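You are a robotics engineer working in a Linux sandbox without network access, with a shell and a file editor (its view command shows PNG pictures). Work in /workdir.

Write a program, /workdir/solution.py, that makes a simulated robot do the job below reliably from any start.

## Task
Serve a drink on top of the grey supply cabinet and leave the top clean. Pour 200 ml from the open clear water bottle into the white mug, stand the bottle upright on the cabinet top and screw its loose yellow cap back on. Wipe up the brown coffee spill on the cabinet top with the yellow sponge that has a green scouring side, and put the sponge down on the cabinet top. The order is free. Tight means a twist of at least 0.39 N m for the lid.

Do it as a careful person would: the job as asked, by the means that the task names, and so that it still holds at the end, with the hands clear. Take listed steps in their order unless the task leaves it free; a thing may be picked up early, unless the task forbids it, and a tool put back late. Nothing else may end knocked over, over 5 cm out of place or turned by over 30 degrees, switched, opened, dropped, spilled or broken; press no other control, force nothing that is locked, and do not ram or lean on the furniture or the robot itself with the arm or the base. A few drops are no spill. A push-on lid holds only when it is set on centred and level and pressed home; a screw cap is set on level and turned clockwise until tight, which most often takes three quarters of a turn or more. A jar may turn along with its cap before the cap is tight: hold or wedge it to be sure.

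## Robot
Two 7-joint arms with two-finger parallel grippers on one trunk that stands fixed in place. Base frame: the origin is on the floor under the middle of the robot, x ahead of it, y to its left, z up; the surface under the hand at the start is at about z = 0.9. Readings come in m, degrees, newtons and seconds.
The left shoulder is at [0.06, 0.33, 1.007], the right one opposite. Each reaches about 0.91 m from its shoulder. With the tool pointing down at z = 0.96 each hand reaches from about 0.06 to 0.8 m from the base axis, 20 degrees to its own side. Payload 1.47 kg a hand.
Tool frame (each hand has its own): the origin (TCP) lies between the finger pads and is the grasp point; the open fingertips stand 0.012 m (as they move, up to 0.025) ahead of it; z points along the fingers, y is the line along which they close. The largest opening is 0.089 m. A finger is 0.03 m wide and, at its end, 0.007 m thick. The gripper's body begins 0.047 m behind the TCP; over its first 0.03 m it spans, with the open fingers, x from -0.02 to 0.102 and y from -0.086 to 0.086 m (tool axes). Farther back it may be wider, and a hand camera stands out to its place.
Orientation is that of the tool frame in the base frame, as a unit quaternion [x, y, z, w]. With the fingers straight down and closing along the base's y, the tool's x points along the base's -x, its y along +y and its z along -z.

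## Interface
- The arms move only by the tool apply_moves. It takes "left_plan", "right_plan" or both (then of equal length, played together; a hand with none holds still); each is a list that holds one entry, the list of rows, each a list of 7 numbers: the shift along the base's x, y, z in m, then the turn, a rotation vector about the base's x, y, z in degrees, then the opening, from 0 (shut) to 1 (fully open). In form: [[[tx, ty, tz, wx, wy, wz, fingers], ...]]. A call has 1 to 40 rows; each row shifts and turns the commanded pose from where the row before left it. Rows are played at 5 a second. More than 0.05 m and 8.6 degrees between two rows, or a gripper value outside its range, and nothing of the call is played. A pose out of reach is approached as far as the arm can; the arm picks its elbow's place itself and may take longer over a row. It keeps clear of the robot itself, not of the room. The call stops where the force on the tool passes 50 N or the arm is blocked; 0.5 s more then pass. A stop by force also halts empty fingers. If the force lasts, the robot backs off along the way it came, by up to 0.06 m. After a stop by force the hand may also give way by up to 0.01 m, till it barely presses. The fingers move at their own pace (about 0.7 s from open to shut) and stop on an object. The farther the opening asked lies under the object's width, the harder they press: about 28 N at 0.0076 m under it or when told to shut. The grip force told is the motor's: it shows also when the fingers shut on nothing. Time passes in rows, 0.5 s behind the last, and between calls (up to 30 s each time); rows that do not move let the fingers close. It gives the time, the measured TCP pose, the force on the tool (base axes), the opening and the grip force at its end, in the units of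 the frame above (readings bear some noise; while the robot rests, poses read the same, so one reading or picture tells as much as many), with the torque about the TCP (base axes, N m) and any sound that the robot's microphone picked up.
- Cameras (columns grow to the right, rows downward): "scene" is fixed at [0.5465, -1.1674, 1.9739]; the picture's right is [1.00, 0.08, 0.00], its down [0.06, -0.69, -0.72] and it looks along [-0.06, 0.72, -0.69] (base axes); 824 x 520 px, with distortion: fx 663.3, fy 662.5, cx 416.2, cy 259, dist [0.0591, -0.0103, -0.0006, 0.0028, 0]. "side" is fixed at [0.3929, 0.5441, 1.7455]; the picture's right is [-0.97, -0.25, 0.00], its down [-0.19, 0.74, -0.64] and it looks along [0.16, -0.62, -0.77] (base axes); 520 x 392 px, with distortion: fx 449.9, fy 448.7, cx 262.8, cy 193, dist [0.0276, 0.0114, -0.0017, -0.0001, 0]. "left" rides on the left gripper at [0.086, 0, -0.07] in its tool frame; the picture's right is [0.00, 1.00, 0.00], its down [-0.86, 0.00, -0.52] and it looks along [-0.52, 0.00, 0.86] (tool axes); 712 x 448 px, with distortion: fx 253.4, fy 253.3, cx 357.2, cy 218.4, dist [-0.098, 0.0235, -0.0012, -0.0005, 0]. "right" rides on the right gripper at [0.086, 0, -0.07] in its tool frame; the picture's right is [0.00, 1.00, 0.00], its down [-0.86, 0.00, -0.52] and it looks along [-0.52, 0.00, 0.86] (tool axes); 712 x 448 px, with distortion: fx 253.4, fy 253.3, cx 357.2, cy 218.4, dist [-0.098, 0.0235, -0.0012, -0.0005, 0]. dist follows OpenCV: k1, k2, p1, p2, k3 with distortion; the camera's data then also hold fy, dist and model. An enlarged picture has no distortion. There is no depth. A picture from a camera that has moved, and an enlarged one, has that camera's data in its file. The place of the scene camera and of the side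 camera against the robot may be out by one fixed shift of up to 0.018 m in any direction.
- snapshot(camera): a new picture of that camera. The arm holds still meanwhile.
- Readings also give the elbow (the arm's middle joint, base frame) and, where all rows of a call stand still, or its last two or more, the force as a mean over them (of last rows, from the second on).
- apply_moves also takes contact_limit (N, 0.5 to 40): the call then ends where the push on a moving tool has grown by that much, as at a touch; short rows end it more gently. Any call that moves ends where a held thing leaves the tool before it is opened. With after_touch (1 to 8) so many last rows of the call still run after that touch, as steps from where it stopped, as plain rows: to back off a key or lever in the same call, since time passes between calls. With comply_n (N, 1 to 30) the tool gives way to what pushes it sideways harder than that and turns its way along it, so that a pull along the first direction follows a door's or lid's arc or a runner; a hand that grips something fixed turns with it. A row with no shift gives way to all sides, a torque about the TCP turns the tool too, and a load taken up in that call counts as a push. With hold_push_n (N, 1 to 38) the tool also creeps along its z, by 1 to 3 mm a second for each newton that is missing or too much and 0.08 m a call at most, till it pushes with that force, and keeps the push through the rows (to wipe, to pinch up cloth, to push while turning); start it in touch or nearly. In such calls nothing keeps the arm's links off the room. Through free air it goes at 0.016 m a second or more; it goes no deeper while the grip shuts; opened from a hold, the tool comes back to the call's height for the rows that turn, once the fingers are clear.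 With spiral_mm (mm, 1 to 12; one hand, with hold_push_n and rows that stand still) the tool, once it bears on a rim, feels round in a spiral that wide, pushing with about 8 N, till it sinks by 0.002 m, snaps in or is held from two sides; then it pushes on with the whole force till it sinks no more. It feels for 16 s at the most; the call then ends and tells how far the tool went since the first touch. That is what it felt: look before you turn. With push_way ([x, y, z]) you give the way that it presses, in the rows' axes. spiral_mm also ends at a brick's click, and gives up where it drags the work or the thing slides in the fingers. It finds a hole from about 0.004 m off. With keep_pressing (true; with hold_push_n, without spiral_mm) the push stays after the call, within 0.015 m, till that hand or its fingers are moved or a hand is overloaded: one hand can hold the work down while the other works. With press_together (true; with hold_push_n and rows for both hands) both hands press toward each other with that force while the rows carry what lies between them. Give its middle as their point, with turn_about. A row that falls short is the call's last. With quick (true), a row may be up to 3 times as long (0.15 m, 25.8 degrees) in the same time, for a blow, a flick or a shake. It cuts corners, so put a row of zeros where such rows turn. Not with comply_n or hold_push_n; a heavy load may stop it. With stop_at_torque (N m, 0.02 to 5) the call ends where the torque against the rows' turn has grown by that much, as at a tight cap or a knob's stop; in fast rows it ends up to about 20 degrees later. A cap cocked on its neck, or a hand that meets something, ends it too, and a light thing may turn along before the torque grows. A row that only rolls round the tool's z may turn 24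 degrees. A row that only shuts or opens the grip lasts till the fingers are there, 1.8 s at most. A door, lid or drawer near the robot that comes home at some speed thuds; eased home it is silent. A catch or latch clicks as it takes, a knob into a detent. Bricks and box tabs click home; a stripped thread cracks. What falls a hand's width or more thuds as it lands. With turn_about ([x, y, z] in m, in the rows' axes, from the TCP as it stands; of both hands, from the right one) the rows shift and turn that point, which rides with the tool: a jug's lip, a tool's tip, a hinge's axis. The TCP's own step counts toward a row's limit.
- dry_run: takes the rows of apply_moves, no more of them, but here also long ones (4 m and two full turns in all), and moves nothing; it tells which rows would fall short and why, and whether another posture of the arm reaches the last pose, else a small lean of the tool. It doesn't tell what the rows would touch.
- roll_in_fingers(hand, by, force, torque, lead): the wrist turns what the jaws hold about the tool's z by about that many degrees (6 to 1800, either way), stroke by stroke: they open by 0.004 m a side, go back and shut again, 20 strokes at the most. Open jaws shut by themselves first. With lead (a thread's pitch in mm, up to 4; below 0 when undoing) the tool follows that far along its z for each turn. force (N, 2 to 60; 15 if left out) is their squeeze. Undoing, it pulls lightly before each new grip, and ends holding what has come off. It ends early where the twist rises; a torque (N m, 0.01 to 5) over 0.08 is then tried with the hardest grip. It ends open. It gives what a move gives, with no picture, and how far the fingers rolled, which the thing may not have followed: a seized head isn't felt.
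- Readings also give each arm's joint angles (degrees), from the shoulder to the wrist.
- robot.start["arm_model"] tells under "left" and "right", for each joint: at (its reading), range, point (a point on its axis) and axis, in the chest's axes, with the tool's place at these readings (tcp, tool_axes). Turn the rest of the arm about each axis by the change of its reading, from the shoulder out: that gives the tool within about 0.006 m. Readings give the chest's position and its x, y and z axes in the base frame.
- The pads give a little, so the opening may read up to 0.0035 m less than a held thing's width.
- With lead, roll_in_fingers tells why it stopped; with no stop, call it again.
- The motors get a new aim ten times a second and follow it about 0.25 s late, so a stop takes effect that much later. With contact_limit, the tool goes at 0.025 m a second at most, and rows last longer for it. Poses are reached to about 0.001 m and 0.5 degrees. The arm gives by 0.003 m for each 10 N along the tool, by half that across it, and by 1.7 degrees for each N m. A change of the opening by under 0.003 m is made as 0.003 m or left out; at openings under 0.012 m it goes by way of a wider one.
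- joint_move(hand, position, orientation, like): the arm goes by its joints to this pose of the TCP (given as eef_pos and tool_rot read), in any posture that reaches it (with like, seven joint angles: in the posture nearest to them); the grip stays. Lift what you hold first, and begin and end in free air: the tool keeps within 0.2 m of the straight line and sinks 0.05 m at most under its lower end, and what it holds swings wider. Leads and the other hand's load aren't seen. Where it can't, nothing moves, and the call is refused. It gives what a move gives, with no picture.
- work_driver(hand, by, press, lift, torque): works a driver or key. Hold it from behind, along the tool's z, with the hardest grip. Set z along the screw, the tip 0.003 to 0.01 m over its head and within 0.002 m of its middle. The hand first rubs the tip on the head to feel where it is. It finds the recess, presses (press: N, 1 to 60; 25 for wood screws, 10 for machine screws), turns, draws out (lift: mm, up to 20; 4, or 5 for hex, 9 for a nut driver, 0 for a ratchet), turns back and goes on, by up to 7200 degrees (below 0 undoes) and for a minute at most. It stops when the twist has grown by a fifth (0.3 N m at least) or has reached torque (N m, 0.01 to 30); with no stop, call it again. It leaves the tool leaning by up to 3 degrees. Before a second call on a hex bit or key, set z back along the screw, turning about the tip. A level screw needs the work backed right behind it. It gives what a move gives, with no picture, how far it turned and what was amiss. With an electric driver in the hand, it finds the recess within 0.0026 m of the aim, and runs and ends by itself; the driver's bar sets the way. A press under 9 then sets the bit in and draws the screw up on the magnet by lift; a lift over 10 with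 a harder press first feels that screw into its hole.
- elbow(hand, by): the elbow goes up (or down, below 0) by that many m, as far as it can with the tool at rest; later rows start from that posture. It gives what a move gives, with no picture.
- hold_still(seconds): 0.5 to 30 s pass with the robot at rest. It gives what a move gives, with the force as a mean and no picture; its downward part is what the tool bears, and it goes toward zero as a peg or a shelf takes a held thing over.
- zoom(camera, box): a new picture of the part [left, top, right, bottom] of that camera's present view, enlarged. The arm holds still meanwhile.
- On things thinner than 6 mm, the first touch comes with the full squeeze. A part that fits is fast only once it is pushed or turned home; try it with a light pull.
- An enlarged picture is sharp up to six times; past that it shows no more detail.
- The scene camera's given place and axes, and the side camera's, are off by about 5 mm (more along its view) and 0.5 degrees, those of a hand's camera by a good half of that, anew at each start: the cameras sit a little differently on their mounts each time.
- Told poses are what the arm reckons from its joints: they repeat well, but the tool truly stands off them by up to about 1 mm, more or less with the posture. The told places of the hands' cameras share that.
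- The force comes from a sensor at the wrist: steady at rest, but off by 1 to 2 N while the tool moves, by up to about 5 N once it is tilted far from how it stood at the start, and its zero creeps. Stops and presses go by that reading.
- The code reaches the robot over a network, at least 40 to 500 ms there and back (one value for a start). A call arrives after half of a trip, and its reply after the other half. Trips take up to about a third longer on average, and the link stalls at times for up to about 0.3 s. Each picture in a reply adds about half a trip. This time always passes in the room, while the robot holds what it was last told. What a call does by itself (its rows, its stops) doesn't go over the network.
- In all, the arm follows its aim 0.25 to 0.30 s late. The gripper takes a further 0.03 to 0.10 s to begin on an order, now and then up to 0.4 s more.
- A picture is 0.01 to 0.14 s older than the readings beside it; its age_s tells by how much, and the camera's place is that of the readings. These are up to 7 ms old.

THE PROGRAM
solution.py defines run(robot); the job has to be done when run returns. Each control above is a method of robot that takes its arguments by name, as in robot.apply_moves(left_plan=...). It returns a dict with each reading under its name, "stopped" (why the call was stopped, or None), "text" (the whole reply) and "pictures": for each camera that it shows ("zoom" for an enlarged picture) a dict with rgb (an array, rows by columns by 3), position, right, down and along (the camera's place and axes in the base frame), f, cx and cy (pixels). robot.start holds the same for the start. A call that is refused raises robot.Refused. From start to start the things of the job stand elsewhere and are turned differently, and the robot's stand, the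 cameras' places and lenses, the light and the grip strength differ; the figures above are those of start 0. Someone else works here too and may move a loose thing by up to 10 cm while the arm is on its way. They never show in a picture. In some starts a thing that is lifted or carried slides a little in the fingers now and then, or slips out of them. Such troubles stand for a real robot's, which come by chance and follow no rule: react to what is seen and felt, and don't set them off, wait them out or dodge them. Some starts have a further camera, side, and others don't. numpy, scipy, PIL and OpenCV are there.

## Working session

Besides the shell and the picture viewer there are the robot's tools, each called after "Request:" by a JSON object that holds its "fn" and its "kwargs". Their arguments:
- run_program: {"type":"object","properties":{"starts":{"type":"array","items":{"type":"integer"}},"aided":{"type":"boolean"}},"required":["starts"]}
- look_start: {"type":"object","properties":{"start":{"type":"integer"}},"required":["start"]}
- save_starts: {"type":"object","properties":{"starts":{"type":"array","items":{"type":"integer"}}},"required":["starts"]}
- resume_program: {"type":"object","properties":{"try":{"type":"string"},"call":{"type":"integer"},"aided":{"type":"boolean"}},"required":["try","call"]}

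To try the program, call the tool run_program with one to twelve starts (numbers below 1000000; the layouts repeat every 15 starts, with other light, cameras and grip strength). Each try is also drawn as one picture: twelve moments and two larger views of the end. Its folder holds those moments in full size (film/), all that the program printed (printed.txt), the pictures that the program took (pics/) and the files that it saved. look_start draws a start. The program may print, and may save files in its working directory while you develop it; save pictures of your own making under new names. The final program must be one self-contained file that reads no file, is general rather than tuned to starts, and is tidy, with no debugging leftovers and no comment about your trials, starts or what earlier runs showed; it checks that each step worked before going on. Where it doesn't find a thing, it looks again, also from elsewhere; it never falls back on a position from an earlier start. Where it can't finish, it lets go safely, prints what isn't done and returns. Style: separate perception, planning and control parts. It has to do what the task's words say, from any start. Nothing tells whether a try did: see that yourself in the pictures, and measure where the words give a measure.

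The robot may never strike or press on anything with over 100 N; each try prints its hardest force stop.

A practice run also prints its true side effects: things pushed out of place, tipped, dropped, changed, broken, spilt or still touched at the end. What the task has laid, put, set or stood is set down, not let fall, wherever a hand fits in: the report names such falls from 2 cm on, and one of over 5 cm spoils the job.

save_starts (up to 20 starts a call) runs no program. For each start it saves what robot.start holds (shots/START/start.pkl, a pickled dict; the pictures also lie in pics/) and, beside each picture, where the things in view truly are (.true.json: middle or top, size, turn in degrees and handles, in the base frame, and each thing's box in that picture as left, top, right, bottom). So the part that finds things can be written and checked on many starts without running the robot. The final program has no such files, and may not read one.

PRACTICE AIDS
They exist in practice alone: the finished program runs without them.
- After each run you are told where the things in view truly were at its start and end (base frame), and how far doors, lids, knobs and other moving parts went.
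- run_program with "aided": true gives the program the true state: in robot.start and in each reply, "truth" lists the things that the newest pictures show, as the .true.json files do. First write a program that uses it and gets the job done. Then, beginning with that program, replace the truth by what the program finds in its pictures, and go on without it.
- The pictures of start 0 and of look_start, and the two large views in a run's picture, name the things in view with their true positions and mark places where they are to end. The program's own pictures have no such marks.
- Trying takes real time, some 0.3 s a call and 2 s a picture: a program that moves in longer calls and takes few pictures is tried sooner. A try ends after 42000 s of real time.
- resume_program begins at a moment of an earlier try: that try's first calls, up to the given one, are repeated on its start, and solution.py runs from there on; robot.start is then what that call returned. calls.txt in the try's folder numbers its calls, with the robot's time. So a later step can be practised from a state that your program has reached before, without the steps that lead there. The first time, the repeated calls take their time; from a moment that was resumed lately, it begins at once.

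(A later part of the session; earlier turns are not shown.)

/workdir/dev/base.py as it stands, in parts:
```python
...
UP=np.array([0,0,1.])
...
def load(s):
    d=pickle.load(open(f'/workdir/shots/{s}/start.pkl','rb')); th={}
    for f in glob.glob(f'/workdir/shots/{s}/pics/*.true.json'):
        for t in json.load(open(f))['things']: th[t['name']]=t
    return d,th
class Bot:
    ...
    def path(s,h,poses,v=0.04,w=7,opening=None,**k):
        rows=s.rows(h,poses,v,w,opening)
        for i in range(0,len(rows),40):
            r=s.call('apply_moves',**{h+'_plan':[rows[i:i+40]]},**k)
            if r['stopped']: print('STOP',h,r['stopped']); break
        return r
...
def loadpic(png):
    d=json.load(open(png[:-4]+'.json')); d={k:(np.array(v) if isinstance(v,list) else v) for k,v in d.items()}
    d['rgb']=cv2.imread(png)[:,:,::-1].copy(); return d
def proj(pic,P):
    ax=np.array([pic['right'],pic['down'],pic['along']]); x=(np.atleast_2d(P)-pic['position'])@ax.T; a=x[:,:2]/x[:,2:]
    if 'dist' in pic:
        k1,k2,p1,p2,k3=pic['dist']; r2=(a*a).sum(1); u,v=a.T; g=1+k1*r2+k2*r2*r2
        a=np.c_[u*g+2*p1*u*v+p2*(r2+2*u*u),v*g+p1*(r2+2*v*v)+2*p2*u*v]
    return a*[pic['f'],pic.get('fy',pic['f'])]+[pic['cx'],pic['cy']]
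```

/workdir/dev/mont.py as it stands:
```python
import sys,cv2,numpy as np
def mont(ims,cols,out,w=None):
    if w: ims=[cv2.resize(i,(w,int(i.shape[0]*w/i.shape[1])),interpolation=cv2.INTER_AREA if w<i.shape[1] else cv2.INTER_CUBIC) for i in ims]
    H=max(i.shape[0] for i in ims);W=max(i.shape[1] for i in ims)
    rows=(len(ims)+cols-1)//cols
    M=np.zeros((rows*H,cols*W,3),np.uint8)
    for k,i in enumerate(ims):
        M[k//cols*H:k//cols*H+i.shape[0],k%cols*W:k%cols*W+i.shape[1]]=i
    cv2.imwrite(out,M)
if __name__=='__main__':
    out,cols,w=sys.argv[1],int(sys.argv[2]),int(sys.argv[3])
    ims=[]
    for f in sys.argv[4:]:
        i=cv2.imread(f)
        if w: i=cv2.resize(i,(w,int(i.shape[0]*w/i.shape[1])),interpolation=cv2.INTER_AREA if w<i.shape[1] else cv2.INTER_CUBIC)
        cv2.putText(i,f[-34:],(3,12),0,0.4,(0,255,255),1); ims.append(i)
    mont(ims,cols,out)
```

View /workdir/view/a.png

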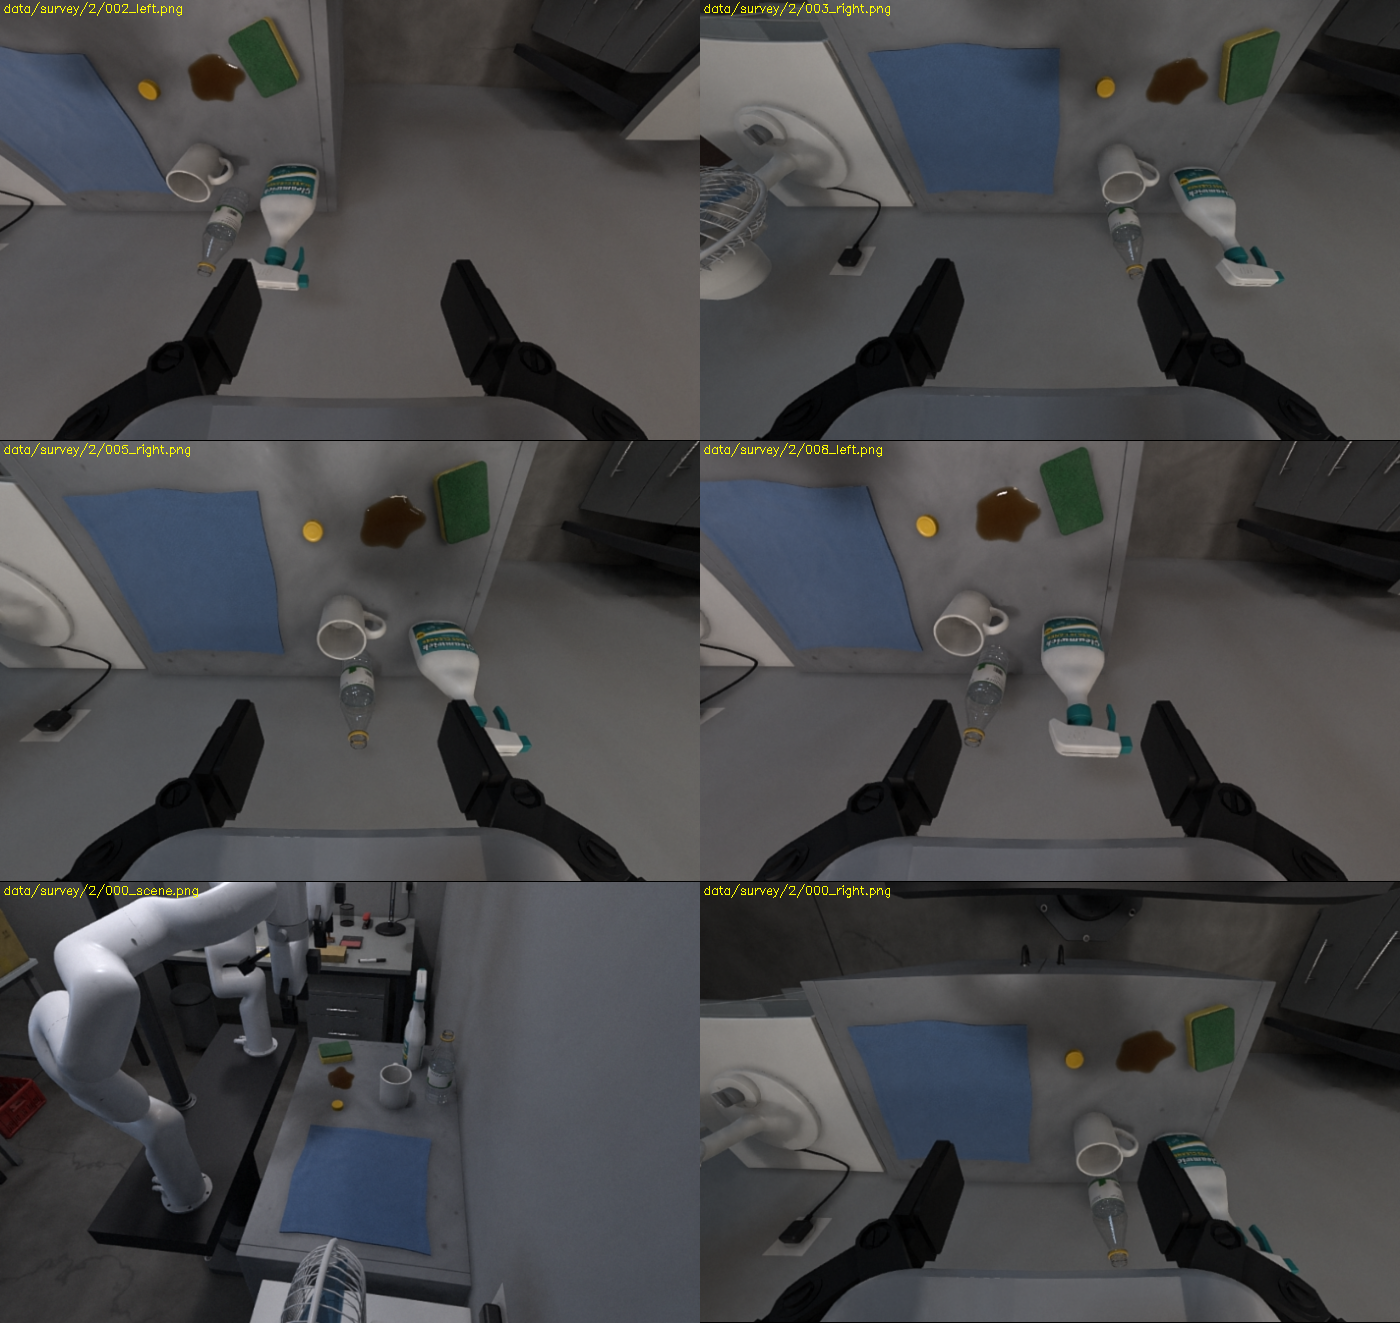

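```bash
cd /workdir; ls data/008 | grep png | tr '\n' ' '; python dev/mont.py view/a.png 2 712 data/008/024_zoom.png data/008/058_zoom.png data/008/074_zoom.png data/008/082_zoom.png; cat data/008/074_zoom.json; echo; cat data/008/082_zoom.json
```

```text
023_left.png 024_zoom.png 046_zoom.png 052_zoom.png 058_zoom.png 064_zoom.png 070_zoom.png 071_right.png 074_zoom.png 080_right.png 082_zoom.png {"position": [0.3503, 0.1917, 1.1821], "right": [0.5021, 0.8648, 0.0009], "down": [0.6611, -0.3845, 0.6443], "along": [0.5576, -0.3229, -0.7648], "f": 1063.5, "cx": 361.0, "cy": 200.2, "age_s": 0.025}
{"position": [0.398, 0.1036, 1.1465], "right": [0.0003, 1.0, -0.0011], "down": [0.8553, 0.0003, 0.5181], "along": [0.5181, -0.0012, -0.8553], "f": 765.6, "cx": 353.3, "cy": 206.5, "age_s": 0.037}
```

View /workdir/view/a.png

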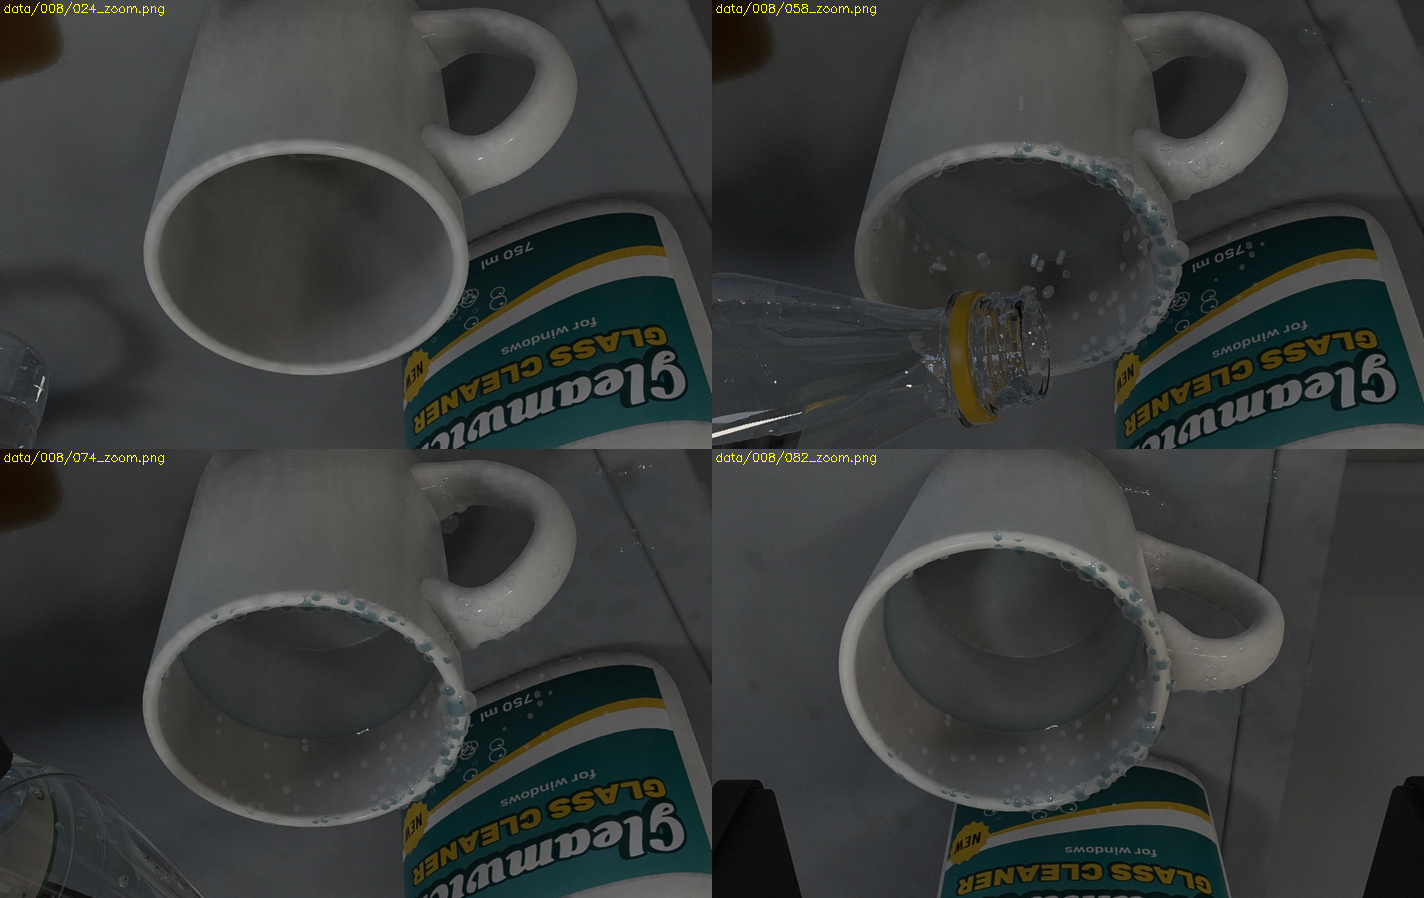

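```bash
cd /workdir; cat > dev/t_level0.py <<'E'
import sys; sys.path.insert(0,'dev')
from base import *
from scipy.optimize import minimize
from mont import mont
np.set_printoptions(precision=4,suppress=True,linewidth=200)
for s in range(20):
    d,_=load(s); print(s,[(k[0:2],p['rgb'].shape[1],p['rgb'].shape[0],round(p['f']),round(p['cy']),p.get('model'),round(p['dist'][0],2)) for k,p in d['pictures'].items() if k in('left','right')])
def samp(im,pic,P):
    uv=proj(pic,P.reshape(-1,3)).astype(np.float32).reshape(P.shape[:-1]+(2,))
    return cv2.remap(im,uv,None,cv2.INTER_LINEAR,borderMode=cv2.BORDER_REPLICATE)
a=np.radians(np.arange(0,360,3.)); U=np.c_[np.cos(a),np.sin(a),0*a]
out=[]
for n in('024','074','082'):
    pic=loadpic(f'data/008/{n}_zoom.png'); rgb=pic['rgb'].astype(np.float32); L=cv2.GaussianBlur(np.log(rgb.sum(2)+9),(0,0),0.8)
    def sc(x):
        c=np.array([x[0],x[1],.995]); v=samp(L,pic,c+np.array([x[2]+.0006,x[2]-.0006])[:,None,None]*U); return -np.clip(v[0]-v[1],-.1,.25).mean()
    best=min(((sc([x,y,r]),x,y,r) for x in np.arange(.494,.508,.0007) for y in np.arange(.098,.112,.0007) for r in(.0345,.035,.0355,.036)))
    x=minimize(sc,best[1:],method='Nelder-Mead',options=dict(xatol=1e-5,initial_simplex=np.array(best[1:])+np.r_[np.zeros((1,3)),np.eye(3)*5e-4])).x; print(n,x,sc(x))
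    c=np.array([x[0],x[1],.995]); rr=np.arange(.032,.043,.0005); print(samp(L,pic,c+rr[:,None,None]*U).mean(1).round(2))
    far=np.arctan2(*(c-pic['position'])[1::-1]); b=far+np.radians(np.arange(-100,100,.5)); hh=np.arange(.097,-.003,-.00025)
    P=np.array([c[0],c[1],.9])+x[2]*np.c_[np.cos(b),np.sin(b),0*b][None]+hh[:,None,None]*UP
    w=samp(rgb,pic,P); red=(w[...,0]-w[...,1])/(w.sum(2)+9)
    out+=[np.clip(w[...,::-1]*2.2,0,255).astype(np.uint8)]
    out+=[cv2.cvtColor(np.clip(128+cv2.blur(red,(5,3))*4000,0,255).astype(np.uint8),cv2.COLOR_GRAY2BGR)]
    if n!='024':
        print(np.c_[hh*1000,red[:,110:290].mean(1)*100,((w[...,1]-w[...,2])/(w.sum(2)+9))[:,110:290].mean(1)*100,np.log(w.sum(2))[:,110:290].mean(1)][130:190:3].round(2).T)
mont(out[0::2]+out[1::2],3,'view/a.png')
E
python dev/t_level0.py
```

```text
0 [('ri', 712, 448, 253, 218, 'radial', np.float64(-0.1)), ('le', 712, 448, 253, 218, 'radial', np.float64(-0.1))]
1 [('ri', 712, 448, 253, 218, 'radial', np.float64(-0.1)), ('le', 712, 448, 253, 218, 'radial', np.float64(-0.1))]
2 [('ri', 712, 448, 253, 218, 'radial', np.float64(-0.1)), ('le', 712, 448, 253, 218, 'radial', np.float64(-0.1))]
3 [('ri', 712, 448, 253, 218, 'radial', np.float64(-0.1)), ('le', 712, 448, 253, 218, 'radial', np.float64(-0.1))]
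4 [('ri', 712, 448, 253, 218, 'radial', np.float64(-0.1)), ('le', 712, 448, 253, 218, 'radial', np.float64(-0.1))]
5 [('ri', 712, 448, 253, 218, 'radial', np.float64(-0.1)), ('le', 712, 448, 253, 218, 'radial', np.float64(-0.1))]
6 [('ri', 712, 448, 253, 218, 'radial', np.float64(-0.1)), ('le', 712, 448, 253, 218, 'radial', np.float64(-0.1))]
7 [('ri', 712, 448, 253, 218, 'radial', np.float64(-0.1)), ('le', 712, 448, 253, 218, 'radial', np.float64(-0.1))]
8 [('ri', 712, 448, 253, 218, 'radial', np.float64(-0.1)), ('le', 712, 448, 253, 218, 'radial', np.float64(-0.1))]
9 [('ri', 712, 448, 253, 218, 'radial', np.float64(-0.1)), ('le', 712, 448, 253, 218, 'radial', np.float64(-0.1))]
10 [('ri', 712, 448, 253, 218, 'radial', np.float64(-0.1)), ('le', 712, 448, 253, 218, 'radial', np.float64(-0.1))]
11 [('ri', 712, 448, 253, 218, 'radial', np.float64(-0.1)), ('le', 712, 448, 253, 218, 'radial', np.float64(-0.1))]
12 [('ri', 712, 448, 253, 218, 'radial', np.float64(-0.1)), ('le', 712, 448, 253, 218, 'radial', np.float64(-0.1))]
13 [('ri', 712, 448, 253, 218, 'radial', np.float64(-0.1)), ('le', 712, 448, 253, 218, 'radial', np.float64(-0.1))]
14 [('ri', 712, 448, 253, 218, 'radial', np.float64(-0.1)), ('le', 712, 448, 253, 218, 'radial', np.float64(-0.1))]
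15 [('ri', 712, 448, 253, 218, 'radial', np.float64(-0.1)), ('le', 712, 448, 253, 218, 'radial', np.float64(-0.1))]
16 [('ri', 712, 448, 253, 218, 'radial', np.float64(-0.1)), ('le', 712, 448, 253, 218, 'radial', np.float64(-0.1))]
17 [('ri', 712, 448, 253, 218, 'radial', np.float64(-0.1)), ('le', 712, 448, 253, 218, 'radial', np.float64(-0.1))]
18 [('ri', 712, 448, 253, 218, 'radial', np.float64(-0.1)), ('le', 712, 448, 253, 218, 'radial', np.float64(-0.1))]
19 [('ri', 712, 448, 253, 218, 'radial', np.float64(-0.1)), ('le', 712, 448, 253, 218, 'radial', np.float64(-0.1))]
024 [0.5076 0.1037 0.0347] -0.054321658
[5.11 5.12 5.13 5.15 5.15 5.19 5.22 5.23 5.25 5.25 5.27 5.28 5.29 5.29 5.27 5.25 5.23 5.23 5.23 5.23 5.22 5.22]
074 [0.5063 0.1061 0.0355] -0.058659237
[5.09 5.09 5.09 5.09 5.12 5.13 5.15 5.18 5.21 5.22 5.23 5.23 5.25 5.27 5.28 5.25 5.22 5.2  5.2  5.18 5.17 5.16]
[[64.5  63.75 63.   62.25 61.5  60.75 60.   59.25 58.5  57.75 57.   56.25 55.5  54.75 54.   53.25 52.5  51.75 51.   50.25]
 [-1.17 -1.23 -1.27 -1.2  -1.08 -1.03 -0.97 -0.94 -0.91 -1.01 -1.14 -1.11 -1.25 -1.15 -1.04 -1.09 -0.96 -0.92 -0.95 -0.99]
 [ 0.01  0.05  0.01  0.02  0.03  0.05  0.1   0.07  0.08  0.07  0.07  0.08  0.09  0.12  0.08  0.15  0.08  0.14  0.13  0.2 ]
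 [ 5.12  5.1   5.1   5.11  5.12  5.13  5.14  5.14  5.13  5.11  5.1   5.1   5.1   5.11  5.12  5.12  5.12  5.11  5.11  5.1 ]]
082 [0.5051 0.0986 0.035 ] -0.059029635
[5.15 5.14 5.14 5.14 5.15 5.17 5.19 5.22 5.24 5.25 5.26 5.27 5.27 5.28 5.28 5.28 5.28 5.26 5.24 5.24 5.24 5.23]
[[64.5  63.75 63.   62.25 61.5  60.75 60.   59.25 58.5  57.75 57.   56.25 55.5  54.75 54.   53.25 52.5  51.75 51.   50.25]
 [-0.18 -0.17 -0.18 -0.26 -0.29 -0.32 -0.4  -0.38 -0.46 -0.58 -0.52 -0.59 -0.61 -0.6  -0.57 -0.75 -0.78 -0.81 -0.84 -0.88]
 [ 0.41  0.47  0.5   0.51  0.54  0.56  0.54  0.5   0.59  0.61  0.52  0.63  0.6   0.62  0.53  0.59  0.65  0.61  0.56  0.53]
 [ 5.07  5.06  5.05  5.05  5.04  5.04  5.03  5.02  5.02  5.02  5.02  5.02  5.04  5.05  5.06  5.02  5.02  5.03  5.04  5.05]]
```

View /workdir/view/a.png

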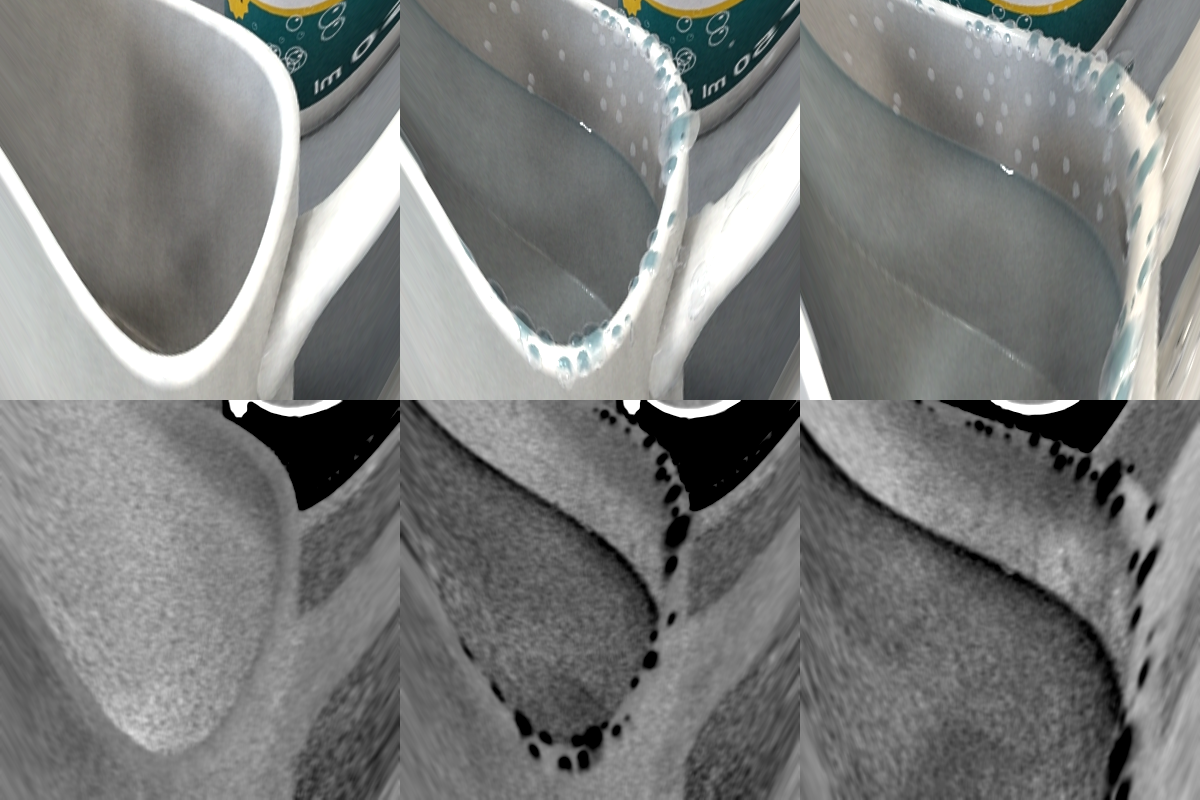

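```bash
cd /workdir; grep -ho '"f": [0-9.]*' data/survey/*/00[2358]_*.json | sort | uniq -c; python - <<'E'
import json,glob
for t in json.load(open('shots/1/pics/000_side.true.json'))['things']:
    if t['name'] in('mug','sponge','spray bottle','water bottle'): print(t)
E
sed -i 's/np.arange(.494,.508,.0007)/np.arange(.490,.512,.001)/; s/np.arange(.098,.112,.0007)/np.arange(.078,.112,.001)/; /^for s in range(20)/,+1d' dev/t_level0.py; python dev/t_level0.py
```

```text
     55 "f": 253.4
{'name': 'water bottle', 'centre': [0.537, -0.092, 1.006], 'size': [0.064, 0.064, 0.213], 'yaw': 162.0, 'tilt': 0, 'foot_top_z': [0.9, 1.113], 'box': [191, 173, 229, 270]}
{'name': 'mug', 'centre': [0.501, 0.105, 0.947], 'size': [0.116, 0.078, 0.095], 'yaw': 88.0, 'tilt': 0, 'foot_top_z': [0.9, 0.995], 'handles': [[0.503, 0.158, 0.955]], 'box': [227, 276, 275, 351]}
{'name': 'sponge', 'centre': [0.4, 0.11, 0.916], 'corners': [[0.363, 0.149, 0.903], [0.378, 0.061, 0.903], [0.437, 0.071, 0.903], [0.422, 0.159, 0.917]], 'top_z': 0.932, 'box': [283, 292, 340, 354]}
{'name': 'spray bottle', 'centre': [0.62, 0.11, 1.035], 'size': [0.111, 0.058, 0.27], 'yaw': -90.0, 'tilt': 0, 'foot_top_z': [0.9, 1.17], 'box': [154, 229, 204, 381]}
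024 [0.4993 0.0901 0.0357] -0.24545956
[5.25 5.26 5.27 5.28 5.29 5.3  5.43 5.64 5.78 5.86 5.9  5.92 5.92 5.9  5.82 5.61 5.36 5.26 5.24 5.24 5.23 5.24]
074 [0.4993 0.0896 0.0354] -0.2167601
[5.19 5.2  5.21 5.22 5.23 5.25 5.32 5.51 5.69 5.77 5.79 5.81 5.83 5.83 5.76 5.5  5.28 5.2  5.15 5.12 5.11 5.1 ]
[[64.5  63.75 63.   62.25 61.5  60.75 60.   59.25 58.5  57.75 57.   56.25 55.5  54.75 54.   53.25 52.5  51.75 51.   50.25]
 [-2.48 -1.96 -1.79 -1.64 -1.46 -1.31 -1.23 -1.2  -1.12 -1.09 -1.02 -0.9  -0.92 -0.85 -0.84 -0.81 -0.88 -0.92 -0.9  -0.85]
 [-0.28 -0.16  0.02  0.16  0.12  0.17  0.23  0.31  0.26  0.29  0.3   0.24  0.33  0.26  0.29  0.3   0.4   0.35  0.32  0.28]
 [ 4.89  4.93  4.95  4.96  4.98  4.98  4.99  5.    5.01  5.01  5.01  5.01  5.03  5.02  5.02  5.02  5.02  5.02  5.01  5.01]]
082 [0.4978 0.0893 0.0356] -0.20819755
[5.22 5.23 5.24 5.26 5.27 5.31 5.44 5.61 5.75 5.81 5.82 5.84 5.85 5.82 5.71 5.5  5.31 5.22 5.19 5.18 5.18 5.17]
[[64.5  63.75 63.   62.25 61.5  60.75 60.   59.25 58.5  57.75 57.   56.25 55.5  54.75 54.   53.25 52.5  51.75 51.   50.25]
 [-2.71 -2.27 -1.92 -1.7  -1.55 -1.28 -1.22 -1.09 -1.01 -0.92 -0.93 -0.82 -0.75 -0.67 -0.71 -0.66 -0.65 -0.6  -0.57 -0.58]
 [-0.13  0.04  0.21  0.25  0.39  0.46  0.55  0.51  0.6   0.67  0.71  0.72  0.7   0.67  0.76  0.82  0.79  0.81  0.87  0.78]
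 [ 4.92  4.97  5.    5.02  5.04  5.06  5.07  5.08  5.09  5.1   5.11  5.12  5.12  5.13  5.13  5.13  5.13  5.13  5.13  5.12]]
```

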